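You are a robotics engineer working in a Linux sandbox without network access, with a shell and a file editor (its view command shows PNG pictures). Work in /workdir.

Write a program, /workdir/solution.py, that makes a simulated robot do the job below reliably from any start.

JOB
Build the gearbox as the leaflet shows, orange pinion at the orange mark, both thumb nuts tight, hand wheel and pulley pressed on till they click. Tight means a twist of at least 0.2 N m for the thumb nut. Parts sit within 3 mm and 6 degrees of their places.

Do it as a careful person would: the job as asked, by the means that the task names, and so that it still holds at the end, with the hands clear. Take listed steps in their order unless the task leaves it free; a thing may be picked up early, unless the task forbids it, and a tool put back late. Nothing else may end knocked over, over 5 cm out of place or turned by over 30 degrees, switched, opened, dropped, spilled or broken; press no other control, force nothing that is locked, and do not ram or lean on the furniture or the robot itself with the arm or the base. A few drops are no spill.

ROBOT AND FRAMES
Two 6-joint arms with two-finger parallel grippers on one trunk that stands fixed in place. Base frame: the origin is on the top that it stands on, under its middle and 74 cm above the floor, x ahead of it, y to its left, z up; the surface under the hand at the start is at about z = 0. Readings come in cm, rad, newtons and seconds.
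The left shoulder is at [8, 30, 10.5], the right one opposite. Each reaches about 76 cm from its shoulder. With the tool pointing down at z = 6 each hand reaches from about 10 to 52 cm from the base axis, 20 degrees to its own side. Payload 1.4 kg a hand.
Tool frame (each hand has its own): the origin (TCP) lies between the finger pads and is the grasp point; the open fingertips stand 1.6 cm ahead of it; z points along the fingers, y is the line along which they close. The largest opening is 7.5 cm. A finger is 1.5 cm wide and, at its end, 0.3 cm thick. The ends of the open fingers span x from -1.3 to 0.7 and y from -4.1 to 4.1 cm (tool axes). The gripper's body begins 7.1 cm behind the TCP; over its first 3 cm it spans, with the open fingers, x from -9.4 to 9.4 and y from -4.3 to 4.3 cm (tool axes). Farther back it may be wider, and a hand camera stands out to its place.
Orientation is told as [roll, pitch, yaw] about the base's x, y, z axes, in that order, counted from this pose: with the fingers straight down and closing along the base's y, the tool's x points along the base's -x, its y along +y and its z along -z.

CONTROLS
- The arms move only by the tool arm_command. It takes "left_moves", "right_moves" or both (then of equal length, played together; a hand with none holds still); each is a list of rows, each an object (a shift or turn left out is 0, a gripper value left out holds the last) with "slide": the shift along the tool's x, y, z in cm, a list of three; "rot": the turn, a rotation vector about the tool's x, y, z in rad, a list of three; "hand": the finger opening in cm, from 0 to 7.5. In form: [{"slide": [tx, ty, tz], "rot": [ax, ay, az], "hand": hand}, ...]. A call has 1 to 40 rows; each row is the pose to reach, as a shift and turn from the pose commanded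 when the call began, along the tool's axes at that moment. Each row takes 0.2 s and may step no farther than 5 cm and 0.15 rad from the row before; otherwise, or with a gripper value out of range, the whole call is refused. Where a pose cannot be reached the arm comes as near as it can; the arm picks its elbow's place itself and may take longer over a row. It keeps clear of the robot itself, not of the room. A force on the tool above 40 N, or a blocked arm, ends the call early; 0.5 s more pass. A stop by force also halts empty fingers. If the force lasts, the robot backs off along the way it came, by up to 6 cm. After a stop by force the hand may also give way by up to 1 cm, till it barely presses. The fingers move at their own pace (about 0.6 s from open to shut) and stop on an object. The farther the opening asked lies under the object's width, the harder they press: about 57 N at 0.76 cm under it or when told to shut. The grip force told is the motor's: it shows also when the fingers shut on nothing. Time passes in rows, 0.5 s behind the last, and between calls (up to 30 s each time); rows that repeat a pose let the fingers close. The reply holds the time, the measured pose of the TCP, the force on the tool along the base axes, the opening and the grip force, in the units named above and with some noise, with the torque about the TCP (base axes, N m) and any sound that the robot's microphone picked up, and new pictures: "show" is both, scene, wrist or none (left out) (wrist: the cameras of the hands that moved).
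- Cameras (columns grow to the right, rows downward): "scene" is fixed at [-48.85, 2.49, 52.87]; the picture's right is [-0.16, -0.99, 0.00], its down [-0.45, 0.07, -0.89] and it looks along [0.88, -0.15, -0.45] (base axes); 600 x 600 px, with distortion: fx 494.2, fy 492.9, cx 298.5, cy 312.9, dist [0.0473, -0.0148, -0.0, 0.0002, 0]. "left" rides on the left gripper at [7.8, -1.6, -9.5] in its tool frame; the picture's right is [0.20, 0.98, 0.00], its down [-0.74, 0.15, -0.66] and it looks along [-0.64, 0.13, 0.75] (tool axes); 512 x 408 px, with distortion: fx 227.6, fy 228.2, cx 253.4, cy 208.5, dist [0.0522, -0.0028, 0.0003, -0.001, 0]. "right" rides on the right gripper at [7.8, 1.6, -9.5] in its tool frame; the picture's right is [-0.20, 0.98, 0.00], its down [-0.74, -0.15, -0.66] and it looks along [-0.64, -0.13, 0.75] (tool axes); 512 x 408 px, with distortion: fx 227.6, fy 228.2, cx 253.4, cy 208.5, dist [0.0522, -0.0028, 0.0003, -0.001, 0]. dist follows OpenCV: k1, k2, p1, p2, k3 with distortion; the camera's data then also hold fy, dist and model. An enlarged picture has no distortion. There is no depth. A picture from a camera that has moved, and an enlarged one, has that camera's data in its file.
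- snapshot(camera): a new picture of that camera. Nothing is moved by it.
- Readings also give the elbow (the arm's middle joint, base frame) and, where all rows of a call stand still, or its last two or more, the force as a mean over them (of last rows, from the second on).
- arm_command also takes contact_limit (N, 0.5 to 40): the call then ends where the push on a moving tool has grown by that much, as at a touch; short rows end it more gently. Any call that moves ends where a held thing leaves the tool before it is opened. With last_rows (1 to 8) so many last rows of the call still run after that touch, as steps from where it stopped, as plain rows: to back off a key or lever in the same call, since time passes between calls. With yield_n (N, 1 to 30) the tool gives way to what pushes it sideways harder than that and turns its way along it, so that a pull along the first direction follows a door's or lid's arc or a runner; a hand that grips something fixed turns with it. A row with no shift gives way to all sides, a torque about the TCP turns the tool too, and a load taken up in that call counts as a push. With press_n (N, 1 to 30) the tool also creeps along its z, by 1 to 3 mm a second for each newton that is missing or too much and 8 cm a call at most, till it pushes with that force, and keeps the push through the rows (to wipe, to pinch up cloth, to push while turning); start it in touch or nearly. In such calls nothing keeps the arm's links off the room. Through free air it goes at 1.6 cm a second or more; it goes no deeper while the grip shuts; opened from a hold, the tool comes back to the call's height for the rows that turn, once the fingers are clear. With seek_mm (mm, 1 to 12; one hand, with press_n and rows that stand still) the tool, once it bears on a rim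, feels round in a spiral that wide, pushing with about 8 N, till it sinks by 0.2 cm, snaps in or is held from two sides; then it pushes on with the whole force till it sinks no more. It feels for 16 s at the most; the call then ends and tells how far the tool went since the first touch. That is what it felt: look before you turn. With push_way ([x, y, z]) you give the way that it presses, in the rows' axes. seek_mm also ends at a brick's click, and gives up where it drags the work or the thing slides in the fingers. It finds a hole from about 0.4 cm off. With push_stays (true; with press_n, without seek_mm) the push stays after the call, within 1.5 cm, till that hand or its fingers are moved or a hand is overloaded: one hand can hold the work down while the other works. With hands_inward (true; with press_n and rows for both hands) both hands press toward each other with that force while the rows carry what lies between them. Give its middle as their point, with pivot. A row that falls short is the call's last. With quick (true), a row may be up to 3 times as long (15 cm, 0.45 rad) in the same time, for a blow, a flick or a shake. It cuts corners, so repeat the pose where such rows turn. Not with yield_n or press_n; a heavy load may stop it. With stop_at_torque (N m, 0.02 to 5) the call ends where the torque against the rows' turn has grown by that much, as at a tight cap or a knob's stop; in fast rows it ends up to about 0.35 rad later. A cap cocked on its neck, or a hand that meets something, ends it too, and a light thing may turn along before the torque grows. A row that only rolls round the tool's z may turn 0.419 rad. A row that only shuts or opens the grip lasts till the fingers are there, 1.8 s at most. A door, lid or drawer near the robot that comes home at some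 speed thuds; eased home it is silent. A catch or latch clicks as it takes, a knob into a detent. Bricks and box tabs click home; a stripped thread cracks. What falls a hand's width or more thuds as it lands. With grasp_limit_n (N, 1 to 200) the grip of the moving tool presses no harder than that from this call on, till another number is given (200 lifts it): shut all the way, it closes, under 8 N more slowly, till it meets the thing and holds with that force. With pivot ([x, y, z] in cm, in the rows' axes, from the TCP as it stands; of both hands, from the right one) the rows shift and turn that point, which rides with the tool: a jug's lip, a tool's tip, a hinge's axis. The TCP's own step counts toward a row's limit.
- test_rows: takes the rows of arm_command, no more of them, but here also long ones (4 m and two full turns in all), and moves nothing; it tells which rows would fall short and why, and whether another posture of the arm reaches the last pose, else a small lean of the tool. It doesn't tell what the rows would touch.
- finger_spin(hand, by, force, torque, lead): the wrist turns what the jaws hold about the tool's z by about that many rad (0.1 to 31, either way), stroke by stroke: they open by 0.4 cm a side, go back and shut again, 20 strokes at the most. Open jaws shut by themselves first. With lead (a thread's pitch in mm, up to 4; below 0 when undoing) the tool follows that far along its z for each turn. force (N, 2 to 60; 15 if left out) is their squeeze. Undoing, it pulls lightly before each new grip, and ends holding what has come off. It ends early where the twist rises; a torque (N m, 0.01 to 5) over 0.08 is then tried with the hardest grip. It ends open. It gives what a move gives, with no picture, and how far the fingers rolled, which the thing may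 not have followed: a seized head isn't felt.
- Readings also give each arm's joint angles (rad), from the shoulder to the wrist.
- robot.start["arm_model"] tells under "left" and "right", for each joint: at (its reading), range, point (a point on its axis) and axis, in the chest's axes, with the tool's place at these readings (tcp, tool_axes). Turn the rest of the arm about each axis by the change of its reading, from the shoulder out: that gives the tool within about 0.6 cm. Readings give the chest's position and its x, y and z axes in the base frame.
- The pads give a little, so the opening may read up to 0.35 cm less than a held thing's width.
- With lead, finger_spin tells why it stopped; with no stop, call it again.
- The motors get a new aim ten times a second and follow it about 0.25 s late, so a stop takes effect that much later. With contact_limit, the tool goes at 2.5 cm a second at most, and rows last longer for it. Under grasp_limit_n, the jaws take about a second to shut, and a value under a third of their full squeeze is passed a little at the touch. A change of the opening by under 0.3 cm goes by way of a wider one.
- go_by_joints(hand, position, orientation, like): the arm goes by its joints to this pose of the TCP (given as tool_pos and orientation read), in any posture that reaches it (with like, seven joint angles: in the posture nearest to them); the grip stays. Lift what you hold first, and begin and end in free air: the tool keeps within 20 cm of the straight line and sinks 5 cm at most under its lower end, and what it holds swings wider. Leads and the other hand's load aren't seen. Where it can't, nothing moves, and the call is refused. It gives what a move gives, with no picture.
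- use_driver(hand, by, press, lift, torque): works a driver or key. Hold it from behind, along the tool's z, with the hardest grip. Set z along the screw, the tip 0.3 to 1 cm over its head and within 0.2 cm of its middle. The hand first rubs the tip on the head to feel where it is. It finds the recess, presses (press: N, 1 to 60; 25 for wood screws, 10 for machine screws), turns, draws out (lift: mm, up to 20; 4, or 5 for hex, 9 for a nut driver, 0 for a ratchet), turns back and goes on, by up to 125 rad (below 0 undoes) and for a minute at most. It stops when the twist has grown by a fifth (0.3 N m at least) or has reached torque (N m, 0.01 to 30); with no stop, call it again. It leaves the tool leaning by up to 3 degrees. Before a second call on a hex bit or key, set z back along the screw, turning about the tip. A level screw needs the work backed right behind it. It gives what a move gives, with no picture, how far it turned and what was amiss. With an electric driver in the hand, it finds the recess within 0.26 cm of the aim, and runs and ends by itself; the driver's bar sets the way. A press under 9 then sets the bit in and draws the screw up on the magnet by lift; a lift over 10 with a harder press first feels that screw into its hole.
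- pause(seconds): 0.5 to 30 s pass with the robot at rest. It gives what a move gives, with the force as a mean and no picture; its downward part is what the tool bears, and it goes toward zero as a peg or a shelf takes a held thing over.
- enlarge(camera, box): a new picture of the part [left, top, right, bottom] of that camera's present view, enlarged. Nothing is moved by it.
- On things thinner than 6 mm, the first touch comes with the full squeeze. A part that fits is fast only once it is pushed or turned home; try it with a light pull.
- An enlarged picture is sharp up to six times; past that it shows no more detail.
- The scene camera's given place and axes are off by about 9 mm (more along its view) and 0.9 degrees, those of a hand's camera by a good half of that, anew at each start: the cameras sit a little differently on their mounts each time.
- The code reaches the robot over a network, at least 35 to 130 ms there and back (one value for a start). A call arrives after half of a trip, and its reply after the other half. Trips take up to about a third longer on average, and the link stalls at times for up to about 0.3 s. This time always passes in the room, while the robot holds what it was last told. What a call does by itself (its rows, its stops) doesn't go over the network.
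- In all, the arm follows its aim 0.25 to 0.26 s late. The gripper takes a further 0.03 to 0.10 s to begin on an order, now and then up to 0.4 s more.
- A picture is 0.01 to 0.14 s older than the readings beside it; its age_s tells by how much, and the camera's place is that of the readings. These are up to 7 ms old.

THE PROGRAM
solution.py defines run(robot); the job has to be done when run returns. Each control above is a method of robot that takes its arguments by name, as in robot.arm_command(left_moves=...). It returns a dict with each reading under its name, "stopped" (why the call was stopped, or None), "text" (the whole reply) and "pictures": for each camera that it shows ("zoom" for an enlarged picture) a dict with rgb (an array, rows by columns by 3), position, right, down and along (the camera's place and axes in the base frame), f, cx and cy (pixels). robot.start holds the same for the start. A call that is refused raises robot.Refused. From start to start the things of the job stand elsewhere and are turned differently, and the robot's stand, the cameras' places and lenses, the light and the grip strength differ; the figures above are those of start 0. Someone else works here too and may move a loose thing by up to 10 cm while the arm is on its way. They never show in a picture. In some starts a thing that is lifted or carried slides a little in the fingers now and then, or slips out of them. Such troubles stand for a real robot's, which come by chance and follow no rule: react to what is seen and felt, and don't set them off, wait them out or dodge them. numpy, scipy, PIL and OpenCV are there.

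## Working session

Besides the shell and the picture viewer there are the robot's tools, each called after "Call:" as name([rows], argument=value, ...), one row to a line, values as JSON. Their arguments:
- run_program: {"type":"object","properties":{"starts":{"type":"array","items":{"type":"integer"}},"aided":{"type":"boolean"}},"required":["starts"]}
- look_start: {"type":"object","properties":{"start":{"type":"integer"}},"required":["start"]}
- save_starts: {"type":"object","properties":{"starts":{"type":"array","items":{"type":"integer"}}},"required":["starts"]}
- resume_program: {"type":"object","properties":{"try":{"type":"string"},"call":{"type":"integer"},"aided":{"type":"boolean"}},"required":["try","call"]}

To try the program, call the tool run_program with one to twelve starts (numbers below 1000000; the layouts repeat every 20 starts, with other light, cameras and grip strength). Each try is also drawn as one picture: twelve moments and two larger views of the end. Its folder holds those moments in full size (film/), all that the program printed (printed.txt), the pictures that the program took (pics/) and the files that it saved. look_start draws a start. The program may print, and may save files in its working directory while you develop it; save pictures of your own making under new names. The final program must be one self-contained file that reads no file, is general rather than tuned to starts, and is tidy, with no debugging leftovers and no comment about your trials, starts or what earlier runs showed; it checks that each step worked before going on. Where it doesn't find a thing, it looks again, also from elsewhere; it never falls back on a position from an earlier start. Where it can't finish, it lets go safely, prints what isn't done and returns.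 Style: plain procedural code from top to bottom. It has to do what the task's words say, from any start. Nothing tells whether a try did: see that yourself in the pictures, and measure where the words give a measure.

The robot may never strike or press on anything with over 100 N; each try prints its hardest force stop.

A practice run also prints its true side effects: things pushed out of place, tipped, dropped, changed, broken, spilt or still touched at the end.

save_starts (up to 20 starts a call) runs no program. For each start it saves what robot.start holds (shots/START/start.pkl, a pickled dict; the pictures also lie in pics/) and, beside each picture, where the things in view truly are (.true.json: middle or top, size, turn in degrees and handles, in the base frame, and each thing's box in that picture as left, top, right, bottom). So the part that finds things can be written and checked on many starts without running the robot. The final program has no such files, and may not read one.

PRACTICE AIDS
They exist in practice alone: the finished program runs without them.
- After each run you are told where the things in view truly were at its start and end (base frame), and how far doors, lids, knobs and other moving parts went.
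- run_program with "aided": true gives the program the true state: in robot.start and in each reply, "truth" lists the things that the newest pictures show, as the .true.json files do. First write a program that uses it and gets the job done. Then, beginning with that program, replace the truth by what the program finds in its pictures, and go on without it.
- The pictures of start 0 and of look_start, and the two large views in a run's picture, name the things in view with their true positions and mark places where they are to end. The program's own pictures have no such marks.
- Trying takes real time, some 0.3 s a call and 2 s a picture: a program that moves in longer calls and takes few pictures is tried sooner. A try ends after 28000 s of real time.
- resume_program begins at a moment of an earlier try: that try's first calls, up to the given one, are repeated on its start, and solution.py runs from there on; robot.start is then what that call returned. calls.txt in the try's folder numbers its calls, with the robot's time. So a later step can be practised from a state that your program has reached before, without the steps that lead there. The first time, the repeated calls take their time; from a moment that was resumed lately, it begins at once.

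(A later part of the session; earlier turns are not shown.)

```bash
cd /workdir; cat src/50_room.py src/60_calibration.py
```

```text
# ----------------------------------------------------------------------------- keeping clear
# The arms are covered with balls (x, y, z, radius). What stands on the table is a set of columns,
# the leaflets and the wall are boards.

def finger_balls():
    balls = []
    for z in np.r_[np.arange(1.6, -1.5, -0.4), np.arange(-1.6, -4.7, -0.75)]:
        thick = np.interp(-z, (-1.6, 0, 1.5, 4.6), (0.3, 0.8, 1.6, 2.6))
        far = np.interp(-z, (-1.6, 1.2, 4.6), (-0.6, -2.7, -5.0))
        for x in np.linspace(far, 0.7, int(np.ceil((0.7 - far) / 0.55)) + 1):
            balls += [(x, y, z, 0) for y in np.linspace(0, thick, 2 + int(thick / 1.2))]
    return np.array(balls)


FINGER_BALLS = finger_balls()
BODY_BALLS = np.array([(x, y, -5.5, 0.8) for x in np.linspace(-8.7, 0.5, 9) for y in np.linspace(-5.2, 5.2, 9)]
                      + [(-4.4, 0, -10.5, 5.0), (-4.4, 0, -16, 4.0), (3, 0, -11.5, 2.8)])
LINK_BALLS = ((0, (0, 0, 8), 6.0), (1, (2, 0, 15), 5.0), (1, (2, 0, 22), 5.0), (1, (2, 0, 30), 5.0), (1, (2, 0, 37), 5.5),
              (2, (8, 0, 42), 5.0), (2, (14, 0, 43), 4.5), (2, (20, 0, 43), 4.5), (3, (26.5, 0, 43), 4.5),
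              (3, (31.5, 0, 41), 4.0), (3, (31.5, 0, 36), 4.0))
POLE = np.array([0, 0, 0, 0, 5.0, 80, 0])


def hand_balls(arm, gap, load=True):
    """The balls of the hand and of what it holds, in the tool frame."""
    finger = FINGER_BALLS + (0, gap / 2, 0, 0)
    balls = [finger, finger * (1, -1, 1, 1), BODY_BALLS, [(8.3, arm.mount[1, 3], -11, 2.2)]]
    if load and arm.held:
        points = carry(arm.grip, arm.held.kind.hull)
        balls.append(np.c_[points, np.zeros(len(points))])
    return np.vstack(balls)


def moved_balls(T, balls):
    return np.c_[carry(T, balls[:, :3]), balls[:, 3]]


def link_balls(arm, joints):
    links = link_poses(arm.stand, joints)
    return np.array([(*carry(links[link], middle), radius) for link, middle, radius in LINK_BALLS])


def placed_columns(shape, T):
    """A shape's columns where it stands, each with its heading as a seventh number."""
    tops = carry(T, shape.columns[:, [0, 1, 5]])
    return np.c_[tops[:, :2], shape.columns[:, 2:5], tops[:, 2], np.full(len(tops), heading(T))]


def robot_columns():
    return np.array([POLE] + [(*arm.stand[:2, 3], 3.6, 10, 0, 2.2, 0) for arm in world.arms])


def standing_things(skip=()):
    return [thing for thing in world.things if thing.state not in ("held", "lost") and not any(thing is other for other in skip)]


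def all_columns(skip=()):
    return np.vstack([robot_columns()] + [placed_columns(thing.kind.shape, thing.pose) for thing in standing_things(skip)])


def column_gaps(balls, columns):
    away = balls[:, None, :2] - columns[:, :2]
    cos, sin = np.cos(columns[:, 6]), np.sin(columns[:, 6])
    along = np.maximum(np.abs(away[..., 0] * cos + away[..., 1] * sin) - columns[:, 2], 0)
    across = np.maximum(np.abs(away[..., 1] * cos - away[..., 0] * sin) - columns[:, 3], 0)
    flat, up = np.hypot(along, across) - columns[:, 4] - 1e-3, balls[:, 2:3] - columns[:, 5]
    return np.where((flat > 0) & (up > 0), np.hypot(flat, up), np.where(flat > -2e-3, np.maximum(flat, up), up)) - balls[:, 3:]


def board_gap(balls):
    least = 99.0
    for board in world.boards:
        local = carry(inverse(board.pose), balls[:, :3])
        front = (-local[:, 1] + local[:, 2] * np.tan(board.lean)) * np.cos(board.lean)
        outside = np.c_[np.abs(local[:, 0]) - board.half, np.maximum(front, local[:, 1] - 20), local[:, 2] - board.height]
        gaps = np.linalg.norm(np.maximum(outside, 0), axis=1) + np.minimum(outside.max(1), 0)
        least = min(least, (gaps - balls[:, 3]).min())
    return least


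def room_at(arm, joints, hand, columns):
    """The least gap between the arm and the room in this posture, and the hand's lowest point."""
    balls = moved_balls(forward(arm.stand, joints), hand)
    middle, low = balls[:, :2].mean(0), (balls[:, 2] - balls[:, 3]).min()
    reach = np.hypot(columns[:, 2], columns[:, 3]) + columns[:, 4] + 22
    near = columns[(np.linalg.norm(columns[:, :2] - middle, axis=1) < reach) & (columns[:, 5] > low - 3)]
    whole = np.vstack([balls[::5], balls[balls[:, 3] > 1], link_balls(arm, joints)[1:]])
    gaps = [3.0, board_gap(whole) - 0.6, column_gaps(whole, POLE[None]).min() - 0.5]
    if len(near):
        gaps.append(column_gaps(balls[balls[:, 2] - balls[:, 3] < near[:, 5].max() + 3], near).min(initial=3.0))
    feet = np.array([[*each.stand[:2, 3], 0, 0, 6.5, 17, 0] for each in world.arms])
    gaps.append(column_gaps(balls[::3], feet).min())
    return min(gaps), low


def arm_balls(arm, joints):
    hand = np.array([(0, 0, -1, 4.5), (-4, 0, -6, 6.5), (-4.4, 0, -13, 5), (7, 0, -11, 4)])
    return np.vstack([link_balls(arm, joints), moved_balls(forward(arm.stand, joints), hand)])


def gap_between(first, second):
    return (np.linalg.norm(first[:, None, :3] - second[:, :3], axis=2) - first[:, 3:] - second[:, 3]).min()


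def other_arm(arm):
    return world.arms[arm is world.arms[0]]


# ----------------------------------------------------------------------------------- travelling

JOINT_LEVERS = np.array([35, 35, 30, 25, 20, 12])


def raised(arm, T, height):
    """The joints that put the tool above its pose at a height, leaning as far as that needs."""
    wrist = carry(T, WRIST_IN_TOOL) - arm.stand[:3, 3]
    outward = np.array([wrist[0], wrist[1], 0]) / length(wrist[:2])
    for lean in np.arange(0, 61, 6) * DEG:
        turn = rot(np.cross(outward, (0, 0, lean))) @ T[:3, :3]
        joints = joints_for(arm, pose((*T[:2, 3], max(height, T[2, 3])), turn), 0.02)
        if joints is not None:
            return joints
    return None


def tucked(arm, swing, elbow=18):
    """The joints of an arm drawn in and swung to a bearing."""
    return np.array([swing, -21 * DEG, elbow * DEG, -10 * DEG, 0, 0]) + arm.errors[:6]


def paced(arm, corners):
    """Rows along straight legs in joint space, starting and ending gently."""
    marks = [0.0]
    for a, b in zip(corners, corners[1:]):
        poses = [forward(arm.stand, a + share * (b - a)) for share in np.linspace(0, 1, 5)]
        steps = np.array([to_twist(inverse(A) @ B) for A, B in zip(poses, poses[1:])]) * 4
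        marks.append(marks[-1] + 1e-3 + max(np.linalg.norm(steps[:, 3:], axis=1).max() / 3.2,
                                            np.linalg.norm(steps[:, :3], axis=1).max() / 0.1, np.abs(b - a).max() / 0.13))
    speeds = np.r_[0.35, 0.7, np.ones(max(0, int(np.ceil(marks[-1] - 2.1)))), 0.7, 0.35]
    along = np.cumsum(speeds) / speeds.sum() * marks[-1]
    return np.array([np.interp(along, marks, column) for column in np.array(corners).T]).T


def line_between(a, b):
    return np.linspace(a, b, 2 + int(length((b - a) * JOINT_LEVERS) / 1.5))[1:]


def grow(tree, target, clear):
    """Lengthens the branch that ends nearest to a posture as far toward it as is clear."""
    branch = tree[np.linalg.norm((np.array([branch[-1] for branch in tree]) - target) * JOINT_LEVERS, axis=1).argmin()]
    steps = list(takewhile(clear, line_between(branch[-1], target)))
    tree += [branch + [joints] for joints in steps[::-4]]
    return branch + steps[-1:]


def explore(arm, ends, lifted, clear):
    """The corners of a clear way between two postures, from random trees that grow out of both, or None."""
    trees, swings = [[[joints]] for joints in ends], [joints[0] for joints in ends]
    for tree, joints in zip(trees, lifted):
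        grow(tree, joints, clear)
    for count in range(1200):
        shoulder, elbow, pitch, roll = world.dice.triangular((-0.9, -0.7, -0.8, -0.4), (-0.6, 0.4, 0, 0), (0.8, 0.9, 0.4, 0.4))
        swing, spin = world.dice.uniform((min(swings) - 0.3, -1.9), (max(swings) + 0.3, 1.9))
        target = np.array([swing, shoulder, elbow, pitch - shoulder - elbow, roll, spin])
        if within_limits(target - arm.errors[:6], 0.03):
            own = grow(trees[count % 2], target, clear)
            other = grow(trees[1 - count % 2], own[-1], clear)
            if np.allclose(own[-1], other[-1]):
                corners = (own + other[-2::-1])[::-1 if count % 2 else 1]
                for k in range(len(corners) - 2, 0, -1):
                    if all(map(clear, line_between(corners[k - 1], corners[k + 1]))):
                        del corners[k]
                return corners
    return None


def route(arm, goal, gap):
    """The rows of a way to the goal that keeps clear, or None."""
    start, hand, columns = true_joints(arm), hand_balls(arm, max(gap, arm.gap)), all_columns()
    other = arm_balls(other_arm(arm), true_joints(other_arm(arm)))
    ends = [forward(arm.stand, joints) for joints in (start, goal)]
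    rooms = [room_at(arm, joints, hand, columns) for joints in (start, goal)]
    apart = min(2.5, gap_between(arm_balls(arm, start), other), max(-1.0, gap_between(arm_balls(arm, goal), other))) - 0.5

    def clear(joints):
        room, low = room_at(arm, joints, hand, columns)
        distances = [length((forward(arm.stand, joints) - T)[:2, 3]) for T in ends]
        wanted = min(1.2, *(room_there - 0.3 + 0.25 * d for (room_there, _), d in zip(rooms, distances)))
        floor = min(7.5, *(low_there - 0.5 + 0.6 * max(0, d - 3) for (_, low_there), d in zip(rooms, distances)))
        return room >= wanted and low >= floor and gap_between(arm_balls(arm, joints), other) >= apart

    inner = [tucked(arm, joints[0]) for joints in (start, goal)]
    lifts = [[raised(arm, T, height) for T in ends] for height in (13, 17, 10.5)]
    lifts = [[own if lifted is None else lifted for own, lifted in zip((start, goal), pair)] for pair in lifts]
    for vias in [[]] + [[up, *middle, down] for up, down in lifts for middle in ([], inner[:1], inner[1:], inner)]:
        path = paced(arm, [start, *vias, goal])
        if all(clear(joints) for first in range(3) for joints in path[first::3]):
            return path
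    corners = explore(arm, (start, goal), lifts[0], clear)
    dlog("  explored", corners and np.array(corners) / DEG)  #D
    return corners and paced(arm, corners)


def make_way(arm, goal):
    """Draws the other arm in and swings it aside, if it is near this arm's goal."""
    other, here = other_arm(arm), true_joints(arm)
    needed = np.vstack([arm_balls(arm, here + share * (goal - here)) for share in (0.25, 0.5, 0.75, 1)])
    if gap_between(needed, arm_balls(other, true_joints(other))) > 5:
        return
    hand, columns, choices = hand_balls(other, other.gap), all_columns(), []
    for swing in np.arange(-120, 121, 15) * DEG:
        joints = tucked(other, swing)
        if room_at(other, joints, hand, columns)[0] > 1.2:
            spare = min(12.0, gap_between(needed, arm_balls(other, joints)))
            choices.append((3 * abs(swing - other.home[0]) - spare, joints))
    for _, joints in sorted(choices, key=lambda choice: choice[0]):
        path = route(other, joints, other.gap)
        if path is not None:
            follow(other, path)
            return


def travel(arm, goal, gap=None):
    """Moves through free air to true joint angles."""
    if goal is None:
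        raise Trouble("a pose is out of reach")
    make_way(arm, goal)
    path = route(arm, goal, arm.gap if gap is None else gap)
    if path is None:
        raise Trouble("there is no clear way")
    unstopped(follow(arm, path, gap))
    if np.abs(true_joints(arm) - goal).max() > 6 * DEG:
        dlog("  off", (true_joints(arm) - goal) / DEG, goal / DEG)  #D
        raise Trouble("the arm did not arrive")


def viewpoints(arm, point, distances, yaws=(0, -35, 35, -70, 70), rolls=(0,), lowest=8.5):
    """Clear postures that have the point in the camera's view, above the fingers."""
    bearing = np.arctan2(*(point - arm.stand[:3, 3])[1::-1])
    mount, hand, columns = camera_in_tool(arm), hand_balls(arm, WIDEST), all_columns()
    for distance in distances:
        sight = carry(mount, distance * np.array([0, -0.35, 0.94]))
        for lean in (0, 12, 24, 36, 48):
            for yaw in yaws:
                for roll in rolls:
                    turn = tool_turn(bearing + yaw * DEG, lean * DEG, roll * DEG)
                    joints = joints_for(arm, pose(point - turn @ sight, turn), 0.06)
                    if joints is not None:
                        room, low = room_at(arm, joints, hand, columns)
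                        if room > 2 and low > lowest:
                            yield joints


# ---------------------------------------------------------------------------------- calibration

def learn_table_colour(arm, views):
    pixels = np.vstack([view.rgb[:170:4, ::4].reshape(-1, 3) for view in views]).astype(float) + 8
    ratios = np.log(pixels[:, [0, 2]] / pixels[:, [1]])
    middle = np.log((TABLE_RGB[[0, 2]] + 8) / (TABLE_RGB[1] + 8))
    for width in (0.2, 0.1, 0.05):
        near = (np.abs(ratios - middle) < width).all(1) & (pixels[:, 1] > 40)
        middle = np.median(ratios[near], 0) if near.any() else middle
    if near.any():
        arm.table = np.median(pixels[near, 1]) * np.exp([middle[0], 0, middle[1]]) - 8


def sighting(view, result, turn_noise, shift_noise):
    """A fitted pose as the camera sees it, weighted by how sure it is."""
    spread = np.linalg.inv(result.information + 1e-3 * np.eye(6)) + np.diag(np.repeat([turn_noise, shift_noise], 3) ** 2)
    return SimpleNamespace(q=view.q, way=view.way, seen=inverse(view.camera) @ result.pose,
                           weight=np.linalg.inv(np.linalg.cholesky(spread)))


def find_fingers(arm, views):
    """Finds the open fingers, which stay put in the pictures while the background changes."""
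    steady = SimpleNamespace(**vars(views[0]))
    place_view(steady).rgb = np.median([view.rgb for view in views], axis=0)
    starts = [shifted(steady.tool, steady.camera[:3, 2] * depth) for depth in np.arange(-2.4, 2.5, 0.8)]
    results = [fit(steady, OPEN_FINGERS, steady.tool, (0.012, 0.012, 0.012, 1, 1, 1), 1.5, start=T) for T in starts]
    best = max(results, key=lambda result: result.found)
    if best.found > 0.4:
        arm.fingers = sighting(steady, best, 0.4 * DEG, 0.02)
        arm.errors[18:24] = to_twist(inverse(arm.fingers.seen @ arm.mount))


def blobs(mask, least=6):
    """The middle, the area and the box of each patch in a mask, and the patches' labels."""
    count, labels, stats, middles = cv2.connectedComponentsWithStats(mask.astype(np.uint8))
    return [(label, middles[label], stats[label]) for label in range(1, count) if stats[label, cv2.CC_STAT_AREA] >= least], labels


def share_of(view, colour, points):
    pixels = project(view, points)
    pixels = pixels[in_picture(view, pixels)]
    return float(sample(likeness(view, colour), pixels).mean()) if len(pixels) else 0.0


def ring(half_x, half_y, z, count=40):
    turns = np.arange(count) * 2 * np.pi / count
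    ways = np.c_[np.cos(turns), np.sin(turns)]
    return np.c_[ways / np.abs(ways).max(1, keepdims=True) * (half_x, half_y), np.full(count, z)]


def find_empty_base(view):
    """The fit of the bare base in a picture: four brass bushings in a row beside the orange mark."""
    patches, _ = blobs(cv2.morphologyEx(np.uint8(likeness(view, "brass") > 0.3), cv2.MORPH_CLOSE, np.ones((3, 3))))
    spots, eye, best = [on_level(view, middle, 1.7) for _, middle, _ in patches], view.camera[:3, 3], None
    for first in spots:
        for last in spots:
            span = length(last - first) / (AXLE_X[3] - AXLE_X[0])
            thirds = [first + (last - first) * k / 3 for k in (1, 2)]
            if not 0.7 < span < 1.4 or any(min(length(spot - third) for spot in spots) > 0.7 for third in thirds):
                continue
            middle = eye + ((first + last) / 2 - eye) / span
            guess = upright(*(middle - (0, 0, 1.7)), np.arctan2(*(last - first)[1::-1]))
            if share_of(view, "orange", carry(guess, ring(1.2, 0.4, PLATE_TOP) + (-6.6, -2.9, 0))) < 0.15:
                continue
            if share_of(view, "table", carry(guess, ring(15, 6.5, 0))) < 0.3:
                continue
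            result = None
            for _ in range(2):
                result = fit(view, BASE.shape, guess, (0.08, 0.08, 0.05, 1, 1, 1), 0.4, start=result and result.pose)
            if result.found > 0.55 and (best is None or result.found > best.found):
                best = result
    return best


def calibration_misfit(values):
    base, rows = upright(values[0], values[1], 0, values[2]), []
    for arm, errors in zip(world.arms, values[3:].reshape(2, -1)):
        arm.errors, arm.stand = errors, arm.nominal @ from_twist(errors[24:])
        mount = camera_in_tool(arm)
        rows.append((errors - USUAL_ERRORS) / ERROR_SIZES)
        rows.append((tool_at(arm, arm.home, 0) - forward(arm.nominal, arm.home))[:3, 3] / 0.5)
        if arm.fingers:
            rows.append(arm.fingers.weight @ to_twist(inverse(mount @ arm.fingers.seen)))
        for view in arm.sightings:
            miss = view.weight @ to_twist(inverse(tool_at(arm, view.q, view.way) @ mount @ view.seen) @ base)
            rows.append(miss * (1 + miss @ miss / 25) ** -0.25)
    return np.concatenate(rows)


def calibrate():
    """Fits the arms' errors and the base's place to all views of the base and the finger tips."""
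    values = np.r_[world.base.pose[:2, 3], heading(world.base.pose), np.concatenate([arm.errors for arm in world.arms])]
    values = least_squares(calibration_misfit, values, method="lm", max_nfev=400, xtol=1e-5, ftol=1e-4).x
    calibration_misfit(values)
    world.base.pose = upright(values[0], values[1], 0, values[2])


def shows_base(arm, joints):
    """Whether the base's bushings and mark would be in plain view in this posture."""
    tool = forward(arm.stand, joints)
    view = SimpleNamespace(camera=tool @ camera_in_tool(arm), f=arm.lens[0], centre=arm.lens[1])
    pixels = project(view, carry(world.base.pose, [(-9, -3.5, 1.2), (-9, 2, 1.2), (8, -2, 1.2), (8, 2, 1.2), (0, 0, 1.2)]))
    hidden = any((hit_depths(view, pixels, shape, T, 0.2) < np.inf).any() for shape, T in hand_shapes(tool, WIDEST))
    return not hidden and np.all((pixels > 20) & (pixels < PICTURE_SIZE - 20))


def base_postures(arm, count=8):
    """Postures with the base in view, as unlike as can be, in an order that makes short ways."""
    middle = carry(world.base.pose, (0, 0, PLATE_TOP))
    choices = [joints for joints in viewpoints(arm, middle, (20, 25, 31), rolls=(0, -14, 14)) if shows_base(arm, joints)]
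    if not choices:
        return []
    spread = np.array(choices) * (3, 1.5, 1.5, 1.5, 2, 0.8)
    chosen = [int(np.linalg.norm(spread - np.median(spread, 0), axis=1).argmin())]
    while len(chosen) < min(count, len(choices)):
        chosen.append(int(np.linalg.norm(spread[:, None] - spread[chosen], axis=2).min(1).argmax()))
    postures = [arm.q]
    while chosen:
        nearest = min(chosen, key=lambda index: np.abs(choices[index] - postures[-1]).max())
        chosen.remove(nearest)
        postures.append(choices[nearest])
    return postures[1:]


def calibrate_by(views):
    """Calibrates the arms by pictures of the open fingers and the bare base. Tells whether they show the base."""
    seen = []
    for arm in world.arms:
        own = [view for view in views if view.arm is arm]
        learn_table_colour(arm, own)
        find_fingers(arm, own)
        arm.sightings = []
        for view in own:
            result = find_empty_base(place_view(view))
            view.layers = {}
            if result:
                arm.sightings.append(sighting(view, result, 0.08 * DEG, 0.025))
                seen.append(result)
    if seen:
        world.base.pose, world.base.state = max(seen, key=lambda result: result.found * result.points).pose, "fixed"
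        calibrate()
    for arm in world.arms:  #D
        dlog("calibrated", arm.side, bool(arm.fingers), np.array([length(v.weight @ to_twist(inverse(tool_at(arm, v.q, v.way) @ camera_in_tool(arm) @ v.seen) @ world.base.pose)) for v in arm.sightings]).round().astype(int), arm.errors[:6] / DEG, arm.errors[27:], world.base.pose[:2, 3])  #D
    return bool(seen)
```

```bash
cd /workdir; cat src/65_finding.py src/68_survey.py
```

```text
# -------------------------------------------------------------------------------------- finding
# Long things are looked for in maps of the table drawn from all pictures, round parts in each
# picture by their colour and outline.

CELL = 0.5
GROUND = np.float32(np.stack(np.meshgrid(np.arange(-30, 95, CELL), np.arange(-85, 85, CELL), 0, indexing="ij"), -1)[:, :, 0])
LEVELS = {"table": 0, "paper": 0, "plate": PLATE_TOP, "orange": PLATE_TOP, "grey": 2.0, "teal": 2.1}
ROUND_PARTS = (SPACER, SLEEVE, PINION, DOUBLE_GEAR, OUTPUT_GEAR, NUT, WHEEL, PULLEY)


def silhouette(view, shapes):
    mask = np.zeros(view.rgb.shape[:2], np.uint8)
    for shape, T in shapes:
        for part in shape.pieces:
            corners = np.clip(project(view, carry(T, part.corners)), -2000, 2000)
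            cv2.fillConvexPoly(mask, cv2.convexHull(np.int32(corners * 8)), 1, shift=3)
    return mask


def unhidden(view):
    """The pixels that the robot itself leaves free."""
    if "unhidden" not in view.layers:
        robot = silhouette(view, hand_shapes(view.tool, view.gap))
        robot[np.maximum.accumulate(silhouette(view, [(PALM, view.tool)]), 0) > 0] = 1
        robot = cv2.dilate(robot, np.ones((3, 3)), iterations=int(view.f / 50))
        for *middle, radius in np.vstack([view.other, [(0, 0, z, 3.5) for z in range(3, 60, 3)]]):
            depth = carry(inverse(view.camera), middle)[2]
            if depth > 8:
                cv2.circle(robot, np.int32(project(view, middle)), int(view.f * radius / depth), 1, -1)
        view.layers["unhidden"] = np.float32(1 - robot)
    return view.layers["unhidden"]


def patch_map(view, colour):
    """The pixels that are of a colour rather than of the table's."""
    if ("patch", colour) not in view.layers:
        alike = likeness(view, colour)
        mask = np.uint8(alike > np.maximum(0.35, likeness(view, "table")))
        view.layers["patch", colour] = cv2.morphologyEx(mask, cv2.MORPH_CLOSE, np.ones((3, 3))) * unhidden(view)
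    return view.layers["patch", colour]


def match_part(view, kind, T):
    """How well a part at a pose explains the patch of its colour in a picture, from 0 to 1."""
    pixels = project(view, carry(T, kind.hull))
    rim = int(np.ceil(0.7 * view.f / length(T[:3, 3] - view.camera[:3, 3]))) + 1
    if in_picture(view, pixels, 0).mean() < 0.8:
        return 0.0
    low, high = np.maximum(np.int32(pixels.min(0)) - 2 * rim, 0), np.int32(pixels.max(0)) + 2 * rim
    window = np.s_[low[1]:high[1], low[0]:high[0]]
    inside, free = silhouette(view, [(kind.shape, T)])[window], unhidden(view)[window] > 0
    edge, around = (cv2.dilate(inside, np.ones((3, 3)), iterations=steps) for steps in (1, rim + 1))
    alike, around = patch_map(view, kind.colour)[window], (around > edge) & free
    if (inside * free).sum() <= 0.6 * inside.sum() or not around.any():
        return 0.0
    filled = (alike * inside).sum() / ((inside * free).sum() + alike[around].sum())
    return filled * min(1.0, 0.3 + likeness(view, "table")[window][around].mean())


def spot_parts(view, kind):
    """The score and the place of each patch in a picture that may be a standing part of a kind."""
    found = []
    for _, middle, stats in blobs(patch_map(view, kind.colour), 12)[0]:
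        T = pose(on_level(view, middle, 0.3 * kind.height) * (1, 1, 0))
        distance = length(T[:3, 3] - view.camera[:3, 3])
        expected = cv2.contourArea(cv2.convexHull(np.float32(project(view, carry(T, kind.hull)))))
        if distance > 85 or not 0.3 < stats[cv2.CC_STAT_AREA] / (expected + 1) < 2.2:
            continue
        rows, columns = np.nonzero(silhouette(view, [(kind.shape, T)]))
        if len(rows):
            T = shifted(T, np.subtract(*on_level(view, [middle, (columns.mean(), rows.mean())], 0.3 * kind.height)))
            found.append(SimpleNamespace(score=match_part(view, kind, T), place=T[:3, 3], distance=distance, kind=kind))
    return [spot for spot in found if spot.score > 0.3]


def scan(views, kinds=()):
    """Maps of how much the table's cells look like each colour at its level, and the spotted parts."""
    sums, weights = ({colour: np.zeros(GROUND.shape[:2], np.float32) for colour in LEVELS} for _ in range(2))
    spots = []
    for view in views:
        place_view(view)
        for colour, z in LEVELS.items():
            local = cv2.transform(GROUND, (inverse(view.camera) @ pose((0, 0, z)))[:3])
            pixels = np.float32(view.f * local[..., :2] / np.maximum(local[..., 2:], 0.5) + view.centre)
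            weight = cv2.remap(unhidden(view), pixels, None, cv2.INTER_NEAREST) * 1e3 / np.einsum("ijk,ijk->ij", local, local)
            sums[colour] += weight * cv2.remap(likeness(view, colour), pixels, None, cv2.INTER_LINEAR)
            weights[colour] += weight
        spots += [spot for kind in kinds for spot in spot_parts(view, kind)]
        view.layers = {}
    return {colour: sums[colour] / (weights[colour] + 0.1) for colour in LEVELS}, spots


def best_boxes(boxes, period, count=1):
    """The scores and poses at which boxes (map, weight, x, y, half length, half width) gather the most."""
    size, middle, found = 400, np.array(GROUND.shape[1::-1]) / 2, []
    for yaw in np.arange(0, period, 2.5 * DEG):
        turn, total = rot((0, 0, -yaw))[:2, :2], 0
        for image, weight, x, y, half_x, half_y in boxes:
            warp = np.c_[turn, middle + turn @ (np.array([y, x]) / CELL - size / 2)]
            turned_map = cv2.warpAffine(image, warp, (size, size), flags=cv2.WARP_INVERSE_MAP | cv2.INTER_LINEAR)
            total = total + weight * cv2.blur(turned_map, (int(half_y / CELL) * 2 + 1, int(half_x / CELL) * 2 + 1))
        for _ in range(count):
            _, score, _, spot = cv2.minMaxLoc(total)
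            cv2.circle(total, spot, int(30 / CELL), -9, -1)
            y, x = (middle + turn @ (np.array(spot) - size / 2)) * CELL + GROUND[0, 0, 1::-1]
            found.append((score, upright(x, y, 0, yaw)))
    chosen = []
    for score, T in sorted(found, key=lambda entry: -entry[0]):
        if all(length((T - other)[:2, 3]) > 30 for _, other in chosen):
            chosen.append((score, T))
    return chosen[:count]


def outside(columns, margin):
    """The table's cells that are clear of these columns."""
    cells = np.c_[GROUND.reshape(-1, 3), np.zeros(GROUND.size // 3)]
    return np.all([column_gaps(cells, column[None] + (0, 0, 0, 0, 0, 99, 0))[:, 0] > margin for column in columns], 0).reshape(GROUND.shape[:2])


def note_boards(maps):
    """Notes the leaflets, which lean back from a straight foot on the table, and the wall behind them."""
    table = maps["table"]
    paper = (maps["paper"] - table) * outside(all_columns(), 1.0)
    found = best_boxes([(paper, 0.7, 0, 2.5, 20.5, 2), (paper, 0.6, 0, 8, 20.5, 3.5), (table, 1.5, 0, -1.5, 21, 1),
                        (table, 0.6, 23, 2, 1.5, 2), (table, 0.6, -23, 2, 1.5, 2)], 2 * np.pi, 3)
    dlog("leaflets", [(round(s, 2), T[:2, 3], round(heading(T) / DEG)) for s, T in found])  #D
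    first = found[0][1]
    in_line = [T for _, T in found if abs(carry(inverse(first), T[:3, 3])[1]) < 7 and abs(wrap(heading(T) - heading(first))) < 0.2]
    world.boards = [SimpleNamespace(pose=T, half=21.5, lean=25 * DEG, height=27.0) for T in in_line]
    world.boards.append(SimpleNamespace(pose=first @ pose((0, 18, 0)), half=200.0, lean=0.0, height=200.0))


def things_of(kind, state):
    return [thing for thing in world.things if thing.kind is kind and thing.state == state]


def move_with(holder, T):
    """Notes a new pose of the base or the rack, and so of the parts that it holds."""
    change = T @ inverse(holder.pose)
    for thing in world.things:
        if thing is holder or thing.holder is holder:
            thing.pose = change @ thing.pose


def level(T, z=0.0):
    return upright(T[0, 3], T[1, 3], z, heading(T))


def nearness(T, reach):
    """A map that is 1 within reach of a place and fades beyond."""
    return np.float32(np.clip(1.5 - np.linalg.norm(GROUND - T[:3, 3], axis=2) / (2 * reach), 0, 1))


def note_rack(maps):
    grey = (maps["grey"] - 0.15 * maps["paper"]) * outside(all_columns(), 0.5)
    found = best_boxes([(grey, 1.6, 0, 0, 7, 1.5), (grey, -0.6, 0, 0, 9, 3.5), (maps["table"], 0.5, 0, 0, 11, 5.5),
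                        (nearness(world.base.pose, 30), 0.4, 0, 0, 1, 1)], np.pi, 2)
    dlog("rack", [(round(s, 2), T[:2, 3], round(heading(T) / DEG)) for s, T in found])  #D
    score, T = found[0]
    if score > 1.4:
        move_with(world.rack, T @ upright(0, 0, 0, np.pi * (abs(wrap(heading(T) - heading(world.rack.pose))) > np.pi / 2)))
        for thing in world.things:
            if thing is world.rack or thing.holder is world.rack:
                thing.state = "fixed" if thing is world.rack else "loose"


def note_cover(maps):
    (score, T), = best_boxes([(maps["teal"], 2, 0, 0, 11.5, 2.5), (maps["teal"], -1, 0, 0, 13.5, 4.5)], np.pi)
    dlog("cover %.2f" % score, T[:2, 3], heading(T) / DEG)  #D
    if score > 0.55:
        if world.rest.state == "lost":
            world.rest.pose, world.rest.state = T, "fixed"
        on_rest = length((T - world.rest.pose)[:2, 3]) < 3
        world.cover.pose, world.cover.state = shifted(T, (0, 0, REST.height * on_rest)), "loose"


def note_base(maps, view):
    """Finds the base anew, with what is built on it."""
    boxes = [(maps["plate"] - maps["table"], 1, 0, 0, 12, 3.5), (maps["table"], 1, 0, 0, 14.5, 6.5),
             (maps["orange"], 0.3, -6.6, -2.9, 1.5, 0.5), (nearness(world.base.pose, 12), 1, 0, 0, 1, 1)]
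    (_, T), = best_boxes(boxes, 2 * np.pi)
    results = []
    for guess in (T, T @ upright(0, 0, 0, np.pi)):
        change = guess @ inverse(world.base.pose)
        others = [(thing.kind.shape, change @ thing.pose) for thing in world.things if thing.holder is world.base]
        results.append(fit(view, BASE.shape, guess, (0.005, 0.005, 0.05, 1, 1, 0.1), 1.5, others))
    best = max(results, key=lambda result: result.found)
    dlog("base anew", [(round(r.found, 2), r.pose[:2, 3], round(heading(r.pose) / DEG)) for r in results])  #D
    if best.found > 0.45 and best.points > 60:
        move_with(world.base, level(best.pose))
        world.base.state = "fixed"


def mistakes_at(kind, place):
    """How often a part of a kind was looked for closely at a place and was not there."""
    return sum(other is kind and length(where - place) < 1.5 for other, where in world.mistakes)


def note_round_parts(spots):
    """Shares the places at which parts were spotted among the lost parts, for the best scores."""
    columns, groups = all_columns(), []
    for spot in sorted(spots, key=lambda spot: spot.distance / spot.score ** 2):
        ball = np.r_[spot.place, 0][None]
        if column_gaps(ball, columns).min() < 0.3 or board_gap(ball) < 0.5 or mistakes_at(spot.kind, spot.place) > 2:
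            continue
        near = [group for group in groups if group[0].kind.colour == spot.kind.colour
                and length(group[0].place - spot.place) < 0.5 + spot.kind.radius * 0.7 + 0.01 * spot.distance]
        if near:
            near[0].append(spot)
        else:
            groups.append([spot])
    wanted = [thing for kind in ROUND_PARTS for thing in things_of(kind, "lost")]
    alike = [[[spot for spot in group if spot.kind is thing.kind] for group in groups] for thing in wanted]
    scores = np.array([[sum(spot.score - 0.1 * mistakes_at(spot.kind, spot.place) for spot in own[:4]) / (len(own[:4]) + 0.25)
                        for own in row] for row in alike])
    for row, column in zip(*linear_sum_assignment(-scores.reshape(len(wanted), len(groups)))):
        dlog("  ", wanted[row].kind.name, "%.2f" % scores[row, column], [spot.place[:2] for spot in alike[row][column][:1]], len(alike[row][column]))  #D
        if scores[row, column] > 0.52:
            wanted[row].pose, wanted[row].state = pose(alike[row][column][0].place), "loose"


# ------------------------------------------------------------------------------- looking about

def views_from(arm, postures):
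    """Wide pictures from those of the postures that the arm can get to."""
    views = []
    for joints in postures:
        try:
            if room_at(arm, joints, hand_balls(arm, WIDEST), all_columns())[0] > 0.8:
                travel(arm, joints, None if arm.held else WIDEST)
                views.append(look(arm))
                keep(views[-1], "wide")  #D
        except Trouble as trouble:
            dlog("  no view:", trouble)  #D
            if arm.held and not holding(arm):
                raise trouble
    return views


def sweep(arm, elbow, first, last):
    """Pictures with the arm drawn in, from one bearing to another, counted outward in degrees."""
    outward = np.sign(STANDS[arm.side][1])
    bearings = np.linspace(first, last, int(np.ceil(abs(last - first) / 34)) + 1)
    return views_from(arm, [tucked(arm, outward * bearing * DEG, elbow) for bearing in bearings])


def home_bearing(arm):
    return np.sign(STANDS[arm.side][1]) * arm.home[0] / DEG


def views_round(point, count):
    """Wide pictures of a place from unlike postures, by the nearer arm that can see it."""
    for arm in sorted(world.arms, key=lambda arm: abs(length(point - arm.stand[:3, 3]) - 32)):
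        choices = list(viewpoints(arm, point, (26, 32), yaws=(0, -35, 35), lowest=10))
        if choices:
            farthest = max(choices, key=lambda joints: length(joints - choices[0]))
            views = views_from(arm, [choices[0], farthest][:count])
            if views:
                return views
    return []


def note_things(views):
    """Notes those of the lost things that the pictures show."""
    maps, spots = scan(views, [kind for kind in ROUND_PARTS if things_of(kind, "lost")])
    if world.base.state == "lost" and views:
        note_base(maps, min(views, key=lambda view: length((view.camera - world.base.pose)[:3, 3])))
    if world.cover.state == "lost":
        note_cover(maps)
    if world.rack.state == "lost":
        note_rack(maps)
    note_round_parts(spots)
    return maps


def search(things):
    """Looks for lost things where they were last, then all over the table, till one of them is found."""
    places = [thing.pose[:3, 3] * (1, 1, 0) for thing in things if thing.seen]
    places += [None] + [np.array([x, y, 0.0]) for y in (0, 28, -28, 55, -55) for x in (22, 46)]
    for place in places:
        if place is None:
            views = [view for arm in world.arms for elbow, first, last in ((2, -65, 55), (24, 55, -95))
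                     for view in sweep(arm, elbow, first, last)]
        else:
            views = views_round(place, 2)
        note_things(views)
        if any(thing.state != "lost" for thing in things):
            return
    raise GiveUp("the " + things[0].kind.name + " is nowhere to be seen")


def survey():
    """Finds the leaflets, the base and the parts, and calibrates the arms."""
    views = []
    for arm in world.arms:
        travel(arm, tucked(arm, arm.home[0], 0), WIDEST)
    for arm in world.arms:
        own = sweep(arm, 0, home_bearing(arm), -65)
        learn_table_colour(arm, own)
        views += own
    note_boards(scan(views)[0])
    for arm in world.arms:
        views += sweep(arm, 25, -95, home_bearing(arm))
    if not calibrate_by(views):
        for arm in world.arms:
            views += sweep(arm, 25, home_bearing(arm) + 25, 60) + sweep(arm, 10, 60, -80)
        if not calibrate_by(views):
            raise GiveUp("the base is nowhere to be seen")
    note_boards(scan(views)[0])
    for arm in world.arms:
        views += views_from(arm, base_postures(arm))
    calibrate_by(views)
    world.maps = note_things(views)
    note_boards(world.maps)
    for thing in world.things:
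        thing.seen = thing.state != "lost"
```

```bash
cd /workdir; cat src/70_handling.py; cat dev/hook.py
```

```text
# ------------------------------------------------------------------------------ choosing a grip
# A grip is the pose of the thing in the tool frame. A station is a pose at which a thing is to be
# held, with how far the hand must be able to rise from there and how wide its fingers will open.

def grip_of(kind, lean, roll=0.0):
    turn = tool_turn(0, lean, roll)
    height = kind.low + 0.48 * np.cos(lean) + 0.62 * abs(np.sin(lean))
    return inverse(pose((0, 0, height) - turn[:, 2], turn))


def opening(kind, spare=1.4):
    return min(WIDEST, kind.width + spare)


def station(kind, T, rise=None):
    """A station on the table, or with a rise given, on the base."""
    clear = 2.2 if kind in (AXLE, COVER) else min(2.5, kind.height - kind.low + 0.8)
    return SimpleNamespace(pose=T, rise=rise or clear, gap=opening(kind, 0.7 if rise else 1.4), weight=1 if rise else 0.5)


def reach_cost(arm, T):
    """How awkward a tool pose is for the arm, or None if it is out of reach."""
    joints = joints_for(arm, T, 0.025)
    if joints is None:
        return None
    q = joints - arm.errors[:6]
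    spare = np.minimum(q - JOINT_LOW, JOINT_HIGH - q)
    failures = sum(other is arm and length((T - tool)[:2, 3]) < 3 and length(T[:3, :3] - tool[:3, :3]) < 0.5
                   for other, tool in world.failures)
    return 0.2 * q[5] ** 2 + 0.6 * q[4] ** 2 + 5 * max(0, 0.35 - spare[2]) + 8 * np.maximum(0, 0.1 - spare).sum() + 2 * failures


def best_posture(arm, thing, grip, stop):
    """The cost and the tool pose of the best way to hold a thing at a station."""
    kind, choices = thing.kind, []
    for spin in (0, np.pi) if kind is COVER else np.arange(36) * 10 * DEG:
        tool = stop.pose @ upright(0, 0, 0, spin) @ inverse(grip)
        costs = [reach_cost(arm, shifted(tool, (0, 0, z))) for z in (stop.rise, 0)]
        if None not in costs:
            choices.append((max(costs), tool))
    hand, columns, best = hand_balls(arm, stop.gap, False), all_columns([thing]), (np.inf, None)
    point = carry(stop.pose, (0, 0, kind.low / 2 + 0.3))
    aside = columns[np.linalg.norm(columns[:, :2] - point[:2], axis=1) > 0.5]
    for cost, tool in sorted(choices, key=lambda choice: choice[0]):
        if cost > best[0]:
            break
        room = min(room_at(arm, joints_for(arm, shifted(tool, (0, 0, z))), hand, columns)[0] for z in (0, 1.5, stop.rise))
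        body = moved_balls(tool, hand[hand[:, 3] > 0])
        sight = np.c_[point + np.outer(np.linspace(0.15, 0.9, 12), carry(tool, arm.mount[:3, 3]) - point), np.full(12, 0.4)]
        cost += 2.5 * max(0, 0.9 - room) + 0.3 * (column_gaps(sight, aside).min(1) < 0).sum()
        if room > 0.12 and (body[:, 2] - body[:, 3]).min() > 0.6 and cost < best[0]:
            best = (cost, tool)
    return best


def best_grip(arm, thing, stations, limit=np.inf):
    """The cheapest grip by which an arm can hold a thing at all of the stations, if under the limit."""
    kind, best = thing.kind, SimpleNamespace(cost=limit, tool=None)
    rolls = (0, 6, -6, 12, -12) if kind is COVER else (0,)
    tilts = [(lean, roll) for lean in (0, 6, -6, 12, -12, 18, -18, 24, 30, 36, 42) for roll in rolls]
    for lean, roll in sorted(tilts, key=lambda tilt: np.hypot(tilt[0], 2 * tilt[1])):
        grip, cost, tools = grip_of(kind, lean * DEG, roll * DEG), (lean / 20) ** 2 + (roll / 10) ** 2, []
        for stop in stations:
            if cost < best.cost:
                more, tool = best_posture(arm, thing, grip, stop)
                cost, tools = cost + stop.weight * more, tools + [tool]
        if cost < best.cost:
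            best = SimpleNamespace(cost=cost, arm=arm, thing=thing, grip=grip, tool=tools[0])
    return best


def resting_places(thing, arms):
    """Stations at which a thing can be set down, those first that suit the arms best."""
    kind = thing.kind
    if kind is COVER:
        return [station(kind, shifted(world.rest.pose, (0, 0, REST.height)))]
    if kind is AXLE:
        holes = [world.rack.pose @ pose((x, 0, 0.4)) for x in RACK_X]
        return [station(kind, T) for T in holes if all(length((T - other.pose)[:2, 3]) > 1 for other in things_of(AXLE, "loose"))]
    reach = int((kind.radius + 2.5) / CELL) * 2 + 1
    bare = cv2.erode(cv2.blur(world.maps["table"], (3, 3)), np.ones((reach, reach))) > 0.55
    cells = GROUND[::6, ::6][bare[::6, ::6]]
    balls = np.c_[cells, np.zeros(len(cells))]
    room = column_gaps(balls, all_columns([thing]) + (0, 0, 0, 0, 0, 99, 0)).min(1) - kind.radius
    costs = sum((np.linalg.norm(cells - arm.stand[:3, 3], axis=1) - 30) ** 2 for arm in arms) / 40 + 1.5 * np.maximum(0, 7 - room)
    order = [index for index in np.argsort(costs)[:60] if room[index] > 3 and board_gap(balls[index:index + 1]) > kind.radius + 6]
    return [station(kind, pose(cells[index])) for index in order[:12:2]]


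# ------------------------------------------------------------------------------------ measuring

def occluders(skip, near, change=np.eye(4)):
    """The shapes and poses of the things near a place, which may hide others in a picture."""
    return [(thing.kind.shape, change @ thing.pose) for thing in standing_things(skip)
            if length(thing.pose[:2, 3] - near[:2]) < 7 + thing.kind.radius]


def fit_part(view, kind, guess, slack, search, others):
    """Fits a part, trying the turns of its teeth."""
    toothy = kind.period > 0 and kind is not COVER
    slack = np.r_[slack[:2], kind.period / 3 if toothy else slack[2] if kind is COVER else 1e-3, slack[3:]]
    starts = [guess @ upright(0, 0, 0, share * kind.period) for share in ((0, -1 / 3, 1 / 3) if toothy else (0,))]
    return max((fit(view, kind.shape, start, slack, search, others) for start in starts), key=lambda result: result.found)


def measure_rack(view, search):
    """Notes the pose of the rack with the axles in it. Tells whether it is there."""
    axles = [inverse(world.rack.pose) @ thing.pose for thing in world.things if thing.holder is world.rack]
    pieces = [piece(carry(T, part.corners), part.colour, part.column) for T in axles for part in AXLE.shape.pieces]
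    shape = make_shape(RACK.shape.pieces + pieces, 0.3)
    others = occluders([thing for thing in world.things if thing.kind in (RACK, AXLE)], world.rack.pose[:3, 3])
    result = fit(view, shape, world.rack.pose, (0.004, 0.004, 0.05, 1, 1, 0.1), search, others)
    dlog("  rack found %.2f/%d" % (result.found, result.points), "moved mm", (result.pose - world.rack.pose)[:3, 3] * 10)  #D
    if result.found > 0.25:
        move_with(world.rack, result.pose)
    return result.found > 0.25


def sees_standing(arm, thing, margin, search):
    """Looks closely at a loose thing and notes its pose. Tells whether it is there."""
    kind, racked = thing.kind, thing.holder is world.rack
    view = look(arm, carry(thing.pose, kind.hull), margin + 2.5 * racked)
    keep(view, "stand " + kind.name, guess=thing.pose, kind=kind.name, things=[(t.kind.name, t.pose) for t in standing_things()])  #D
    if racked and not measure_rack(view, search * 1.6):
        return False
    slack, search = ((0.012, 0.012, 0, 0.12, 0.12, 0.03), 0.25) if racked else ((0.004, 0.004, 0.05, 1, 1, 0.12), search)
    result = fit_part(view, kind, thing.pose, slack, search, occluders([thing], thing.pose[:3, 3]))
    match = match_part(view, kind, result.pose) if kind in ROUND_PARTS else 1.0
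    dlog("  stand", kind.name, "found %.2f/%d match %.2f" % (result.found, result.points, match), "moved mm", (result.pose - thing.pose)[:3, 3] * 10, "z %.2f" % result.pose[2, 3])  #D
    if result.found > 0.25 and match > 0.35:
        thing.pose = result.pose
        return True
    return racked


def measure_standing(arm, thing, margin, search):
    """Notes the pose of a loose thing, from a second picture if need be. Raises Trouble if it is not there."""
    if sees_standing(arm, thing, margin, search):
        return
    note_readings(world.robot.pause(seconds=0.5))
    if sees_standing(arm, thing, margin + 1, search + 0.6):
        return
    world.mistakes.append((thing.kind, thing.pose[:3, 3]))
    for other in world.things:
        if other is thing or thing.holder is world.rack and (other is world.rack or other.holder is world.rack):
            other.state = "lost"
    raise Trouble("the " + thing.kind.name + " is not where it was")


def measure_held(arm, view):
    """Notes how the held thing sits in the fingers. A large slide is believed only if it shows clearly."""
    kind, guess = arm.held.kind, view.tool @ arm.first_grip
    near = fit_part(view, kind, guess, (0.006, 0.012, 0.01, 0.12, 0.06, 0.05), 0.25, [])
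    far = fit_part(view, kind, guess, (0.01, 0.08, 0.02, 0.4, 0.08, 0.4), 0.9, [])
    dlog("  held", kind.name, "found %.2f/%d wide %.2f" % (near.found, near.points, far.found), "moved mm", (inverse(view.tool) @ near.pose - arm.first_grip)[:3, 3] * 10, "wide", (inverse(view.tool) @ far.pose - arm.first_grip)[:3, 3] * 10, to_twist(inverse(guess) @ far.pose)[:2] / DEG, "gap", arm.gap)  #D
    if far.found > max(near.found + 0.2, 0.7 if kind is AXLE else 0.45):
        say("slid", kind.name, (inverse(view.tool) @ far.pose - arm.first_grip)[:3, 3] * 10, to_twist(inverse(guess) @ far.pose)[:2] / DEG)  #D
        arm.grip = arm.first_grip = inverse(view.tool) @ far.pose
    elif near.found > 0.45:
        arm.grip = inverse(view.tool) @ near.pose


# ----------------------------------------------------------------------------- picking, putting

def holding(arm):
    return abs(arm.gap - arm.held.kind.width + 0.1) < 0.4


def foot_now(arm):
    return tool_now(arm) @ arm.grip


def over(arm, T, height, like=None):
    """The tool pose that holds the held thing at a height over T, turned as it is now or in a like pose."""
    spin = wrap(heading((tool_now(arm) if like is None else like) @ arm.grip) - heading(T))
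    spin = round(spin / np.pi) * np.pi if arm.held.kind is COVER else spin
    return T @ upright(0, 0, height, spin) @ inverse(arm.grip)


def lift(arm, height):
    """Draws the hand straight up as far as the arm allows, and leaning from there on."""
    here = tool_now(arm)
    steps = np.linspace(0, height, int(height / 0.8) + 2)[1:]
    path = [joints_for(arm, shifted(here, (0, 0, z)), -0.02) for z in steps]
    path = [raised(arm, here, here[2, 3] + z) if joints is None else joints for joints, z in zip(path, steps)]
    corners = [true_joints(arm)] + [joints for joints in path if joints is not None]
    unstopped(follow(arm, [row for a, b in zip(corners, corners[1:]) for row in np.linspace(a, b, 2 + int(length(b - a) / 0.08))[1:]] or corners))


def shut_on(arm, thing):
    """Shuts the fingers on a thing between them."""
    grip, period = inverse(tool_now(arm)) @ thing.pose, thing.kind.period
    askew = np.arctan2(grip[1, 0], grip[1, 1])
    grip = grip @ upright(0, 0, 0, -(round(askew / period) * period if period else askew))
    set_fingers(arm, 0)
    grip[1, 3] = grip[1, 3] if thing.holder is world.base else -grip[1, 2] * (thing.kind.low + 0.5)
    arm.held, arm.grip, arm.first_grip, thing.state = thing, grip, grip, "held"
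    dlog("  shut: gap %.2f" % arm.gap, "grip N", world.last[arm.side + "_grasp_force"])  #D
    if not holding(arm):
        raise Trouble("the fingers missed the " + thing.kind.name)


def reach_for(plan, measure):
    """Brings the open fingers down round a thing, measuring it from afar and from close by."""
    arm, thing, kind = plan.arm, plan.thing, plan.thing.kind
    offset, first_heading = (plan.tool - thing.pose)[:3, 3], heading(thing.pose)

    def grip_pose(height):
        turn = rot((0, 0, wrap(heading(thing.pose) - first_heading) * (kind is COVER)))
        return pose(thing.pose[:3, 3] + turn @ offset + (0, 0, height), turn @ plan.tool[:3, :3])

    world.attempted = (arm, plan.tool)
    top = STUD_TOP if thing.holder is world.base else thing.pose[2, 3] + kind.height
    above = top + 1.5 - thing.pose[2, 3] - kind.low
    travel(arm, raised(arm, plan.tool, plan.tool[2, 3] + above), opening(kind, 0.9 if thing.holder is world.base else 1.4))
    measure(arm, thing, 2.0, 1.2)
    travel(arm, raised(arm, grip_pose(0), grip_pose(above)[2, 3]))
    slide_to(arm, grip_pose(0.7), 0.8)
    measure(arm, thing, 0.8, 0.4)
    settle(arm, grip_pose(0.5))
    slide_to(arm, grip_pose(0), 0.25)
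    dlog("  at grip, off mm", (tool_now(arm) - grip_pose(0))[:3, 3] * 10, "F", world.last[arm.side + "_wrist_force"])  #D


def pick(plan):
    arm, thing = plan.arm, plan.thing
    dlog("pick", thing.kind.name, arm.side, "cost %.1f lean %.0f" % (plan.cost, np.arccos(-plan.grip[2, 2]) / DEG), thing.pose[:3, 3])  #D
    reach_for(plan, measure_standing)
    thing.holder = None
    shut_on(arm, thing)
    slide_to(arm, shifted(tool_now(arm), (0, 0, station(thing.kind, thing.pose).rise)), 0.6)
    if not holding(arm):
        raise Trouble("the " + thing.kind.name + " slipped out")


def let_go(arm, holder, rise):
    """Opens the fingers and draws them up clear of the thing."""
    thing = arm.held
    thing.pose, thing.state, thing.holder = foot_now(arm), "built" if holder is world.base else "loose", holder
    arm.aim, arm.way, arm.held = arm.q + BAND_MIDDLE, np.zeros(6), None
    set_fingers(arm, opening(thing.kind, 0.8))
    lift(arm, rise)


def put_down(arm, stops):
    """Sets the held thing down at the first of the stations that the arm can serve."""
    thing, kind = arm.held, arm.held.kind
    choices = [(*best_posture(arm, thing, arm.grip, stop), stop, rank) for rank, stop in enumerate(stops)]
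    cost, tool, stop, _ = min(choices, key=lambda choice: choice[0] + choice[3], default=(np.inf, None, None, 0))
    if tool is None:
        raise Trouble("there is no place to put the " + kind.name)
    dlog("put down", kind.name, stop.pose[:3, 3], "cost %.1f" % cost)  #D
    world.attempted = (arm, tool)
    travel(arm, raised(arm, tool, tool[2, 3] + stop.rise + 1))
    view = look(arm, carry(stop.pose, kind.hull * (1, 1, 2)), 3.5)
    measure_held(arm, view)
    if kind is AXLE:
        before = world.rack.pose
        measure_rack(view, 0.6)
        stop.pose = world.rack.pose @ inverse(before) @ stop.pose
    elif kind is not COVER and share_of(view, "table", carry(stop.pose, np.vstack([ring(r, r, 0) for r in (kind.radius, kind.radius + 1)]))) < 0.3:
        raise Trouble("the place for the " + kind.name + " is not free")
    slide_to(arm, over(arm, stop.pose, 1.9 if kind is AXLE else 0.6, tool), 0.8)
    settle(arm, over(arm, stop.pose, 1.9 if kind is AXLE else 0.6))
    slide_to(arm, over(arm, stop.pose, -0.3), 0.15, touching=True)
    dlog("  down mm", (foot_now(arm) - stop.pose)[:3, 3] * 10, "F", world.last[arm.side + "_wrist_force"])  #D
    if (foot_now(arm) - stop.pose)[2, 3] > 0.6:
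        raise Trouble("the " + kind.name + " does not go down")
    let_go(arm, world.rack if kind is AXLE else None, kind.height - kind.low + 1)
    thing.pose = stop.pose if kind is AXLE else level(thing.pose, stop.pose[2, 3])
# ---- dev only
import pickle, time, os, sys
np.set_printoptions(precision=2,suppress=True,linewidth=200)
_n=[0]; _calls=[0]; _t=[0]
def say(*a): print('[%d %.0fs]'%(_calls[0],_t[0]),*a,flush=True)
def dlog(*a): print('[%d %.0fs]'%(_calls[0],_t[0]),*a,file=open('dlog.txt','a'))
class Tap:
    def __init__(s,r): s.r=r; s.Refused=r.Refused; s.start=r.start
    def __getattr__(s,name):
        f=getattr(s.r,name)
        def g(**k):
            r=f(**k); _calls[0]+=1; _t[0]=r.get('time',_t[0]); world.last=r
            odd=[l for l in r.get('text','').split('\n') if l.strip() and not l.startswith(('left_','right_','time','chest','left joints','right joints'))]
            if odd and name!='enlarge': dlog('   !!',odd,[k for k in r if not k.startswith(('left','right','chest'))])
            if r.get('truth'): world.truth=r['truth']
            return r
        return g
def keep(view,tag,**extra):
    """saves a view with its calibration for offline work"""
    os.makedirs('v',exist_ok=True); d={k:v for k,v in vars(view).items() if k not in('arm','layers')}
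    d['arm']=SimpleNamespace(side=view.arm.side,table=view.arm.table,errors=view.arm.errors.copy(),mount=view.arm.mount,lens=view.arm.lens)
    d.update(extra,tag=tag); _n[0]+=1
    d['rgb']=cv2.imencode('.png',np.uint8(view.rgb))[1]
    pickle.dump(d,open('v/%04d_%s.pkl'%(_n[0],tag.replace(' ','_')),'wb'))
_say=say
def say(*a): _say(*a); dlog(*a)
_KINDS=(BASE,RACK,REST,AXLE,SPACER,SLEEVE,PINION,DOUBLE_GEAR,OUTPUT_GEAR,COVER,NUT,WHEEL,PULLEY)
class _P(pickle.Pickler):
    def persistent_id(s,o):
        for k in _KINDS:
            if o is k: return k.name
class _U(pickle.Unpickler):
    def persistent_load(s,n): return [k for k in _KINDS if k.name==n][0]
def save_state():
    d={k:v for k,v in vars(world).items() if k not in('robot','last','truth','maps')}
    _P(open('state%d.pkl'%_calls[0],'wb')).dump(d)
    if not os.path.exists('maps.pkl'): pickle.dump({'table':world.maps['table']},open('maps.pkl','wb'))
def load_state(f):
    vars(world).update(_U(open(f,'rb')).load()); world.maps=pickle.load(open(os.path.dirname(f)+'/maps.pkl','rb'))
def resumed(robot):
    if robot.start['time']<1: return False
    f=open('/workdir/dev/resume.txt').read().strip(); load_state('/workdir/runs/'+f); _calls[0]=int(f.split('state')[1][:-4]); note_readings(robot.start); return True
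_make_arm=make_arm
def make_arm(side,start): return _make_arm(side,start) if start['time']<1 else None
```

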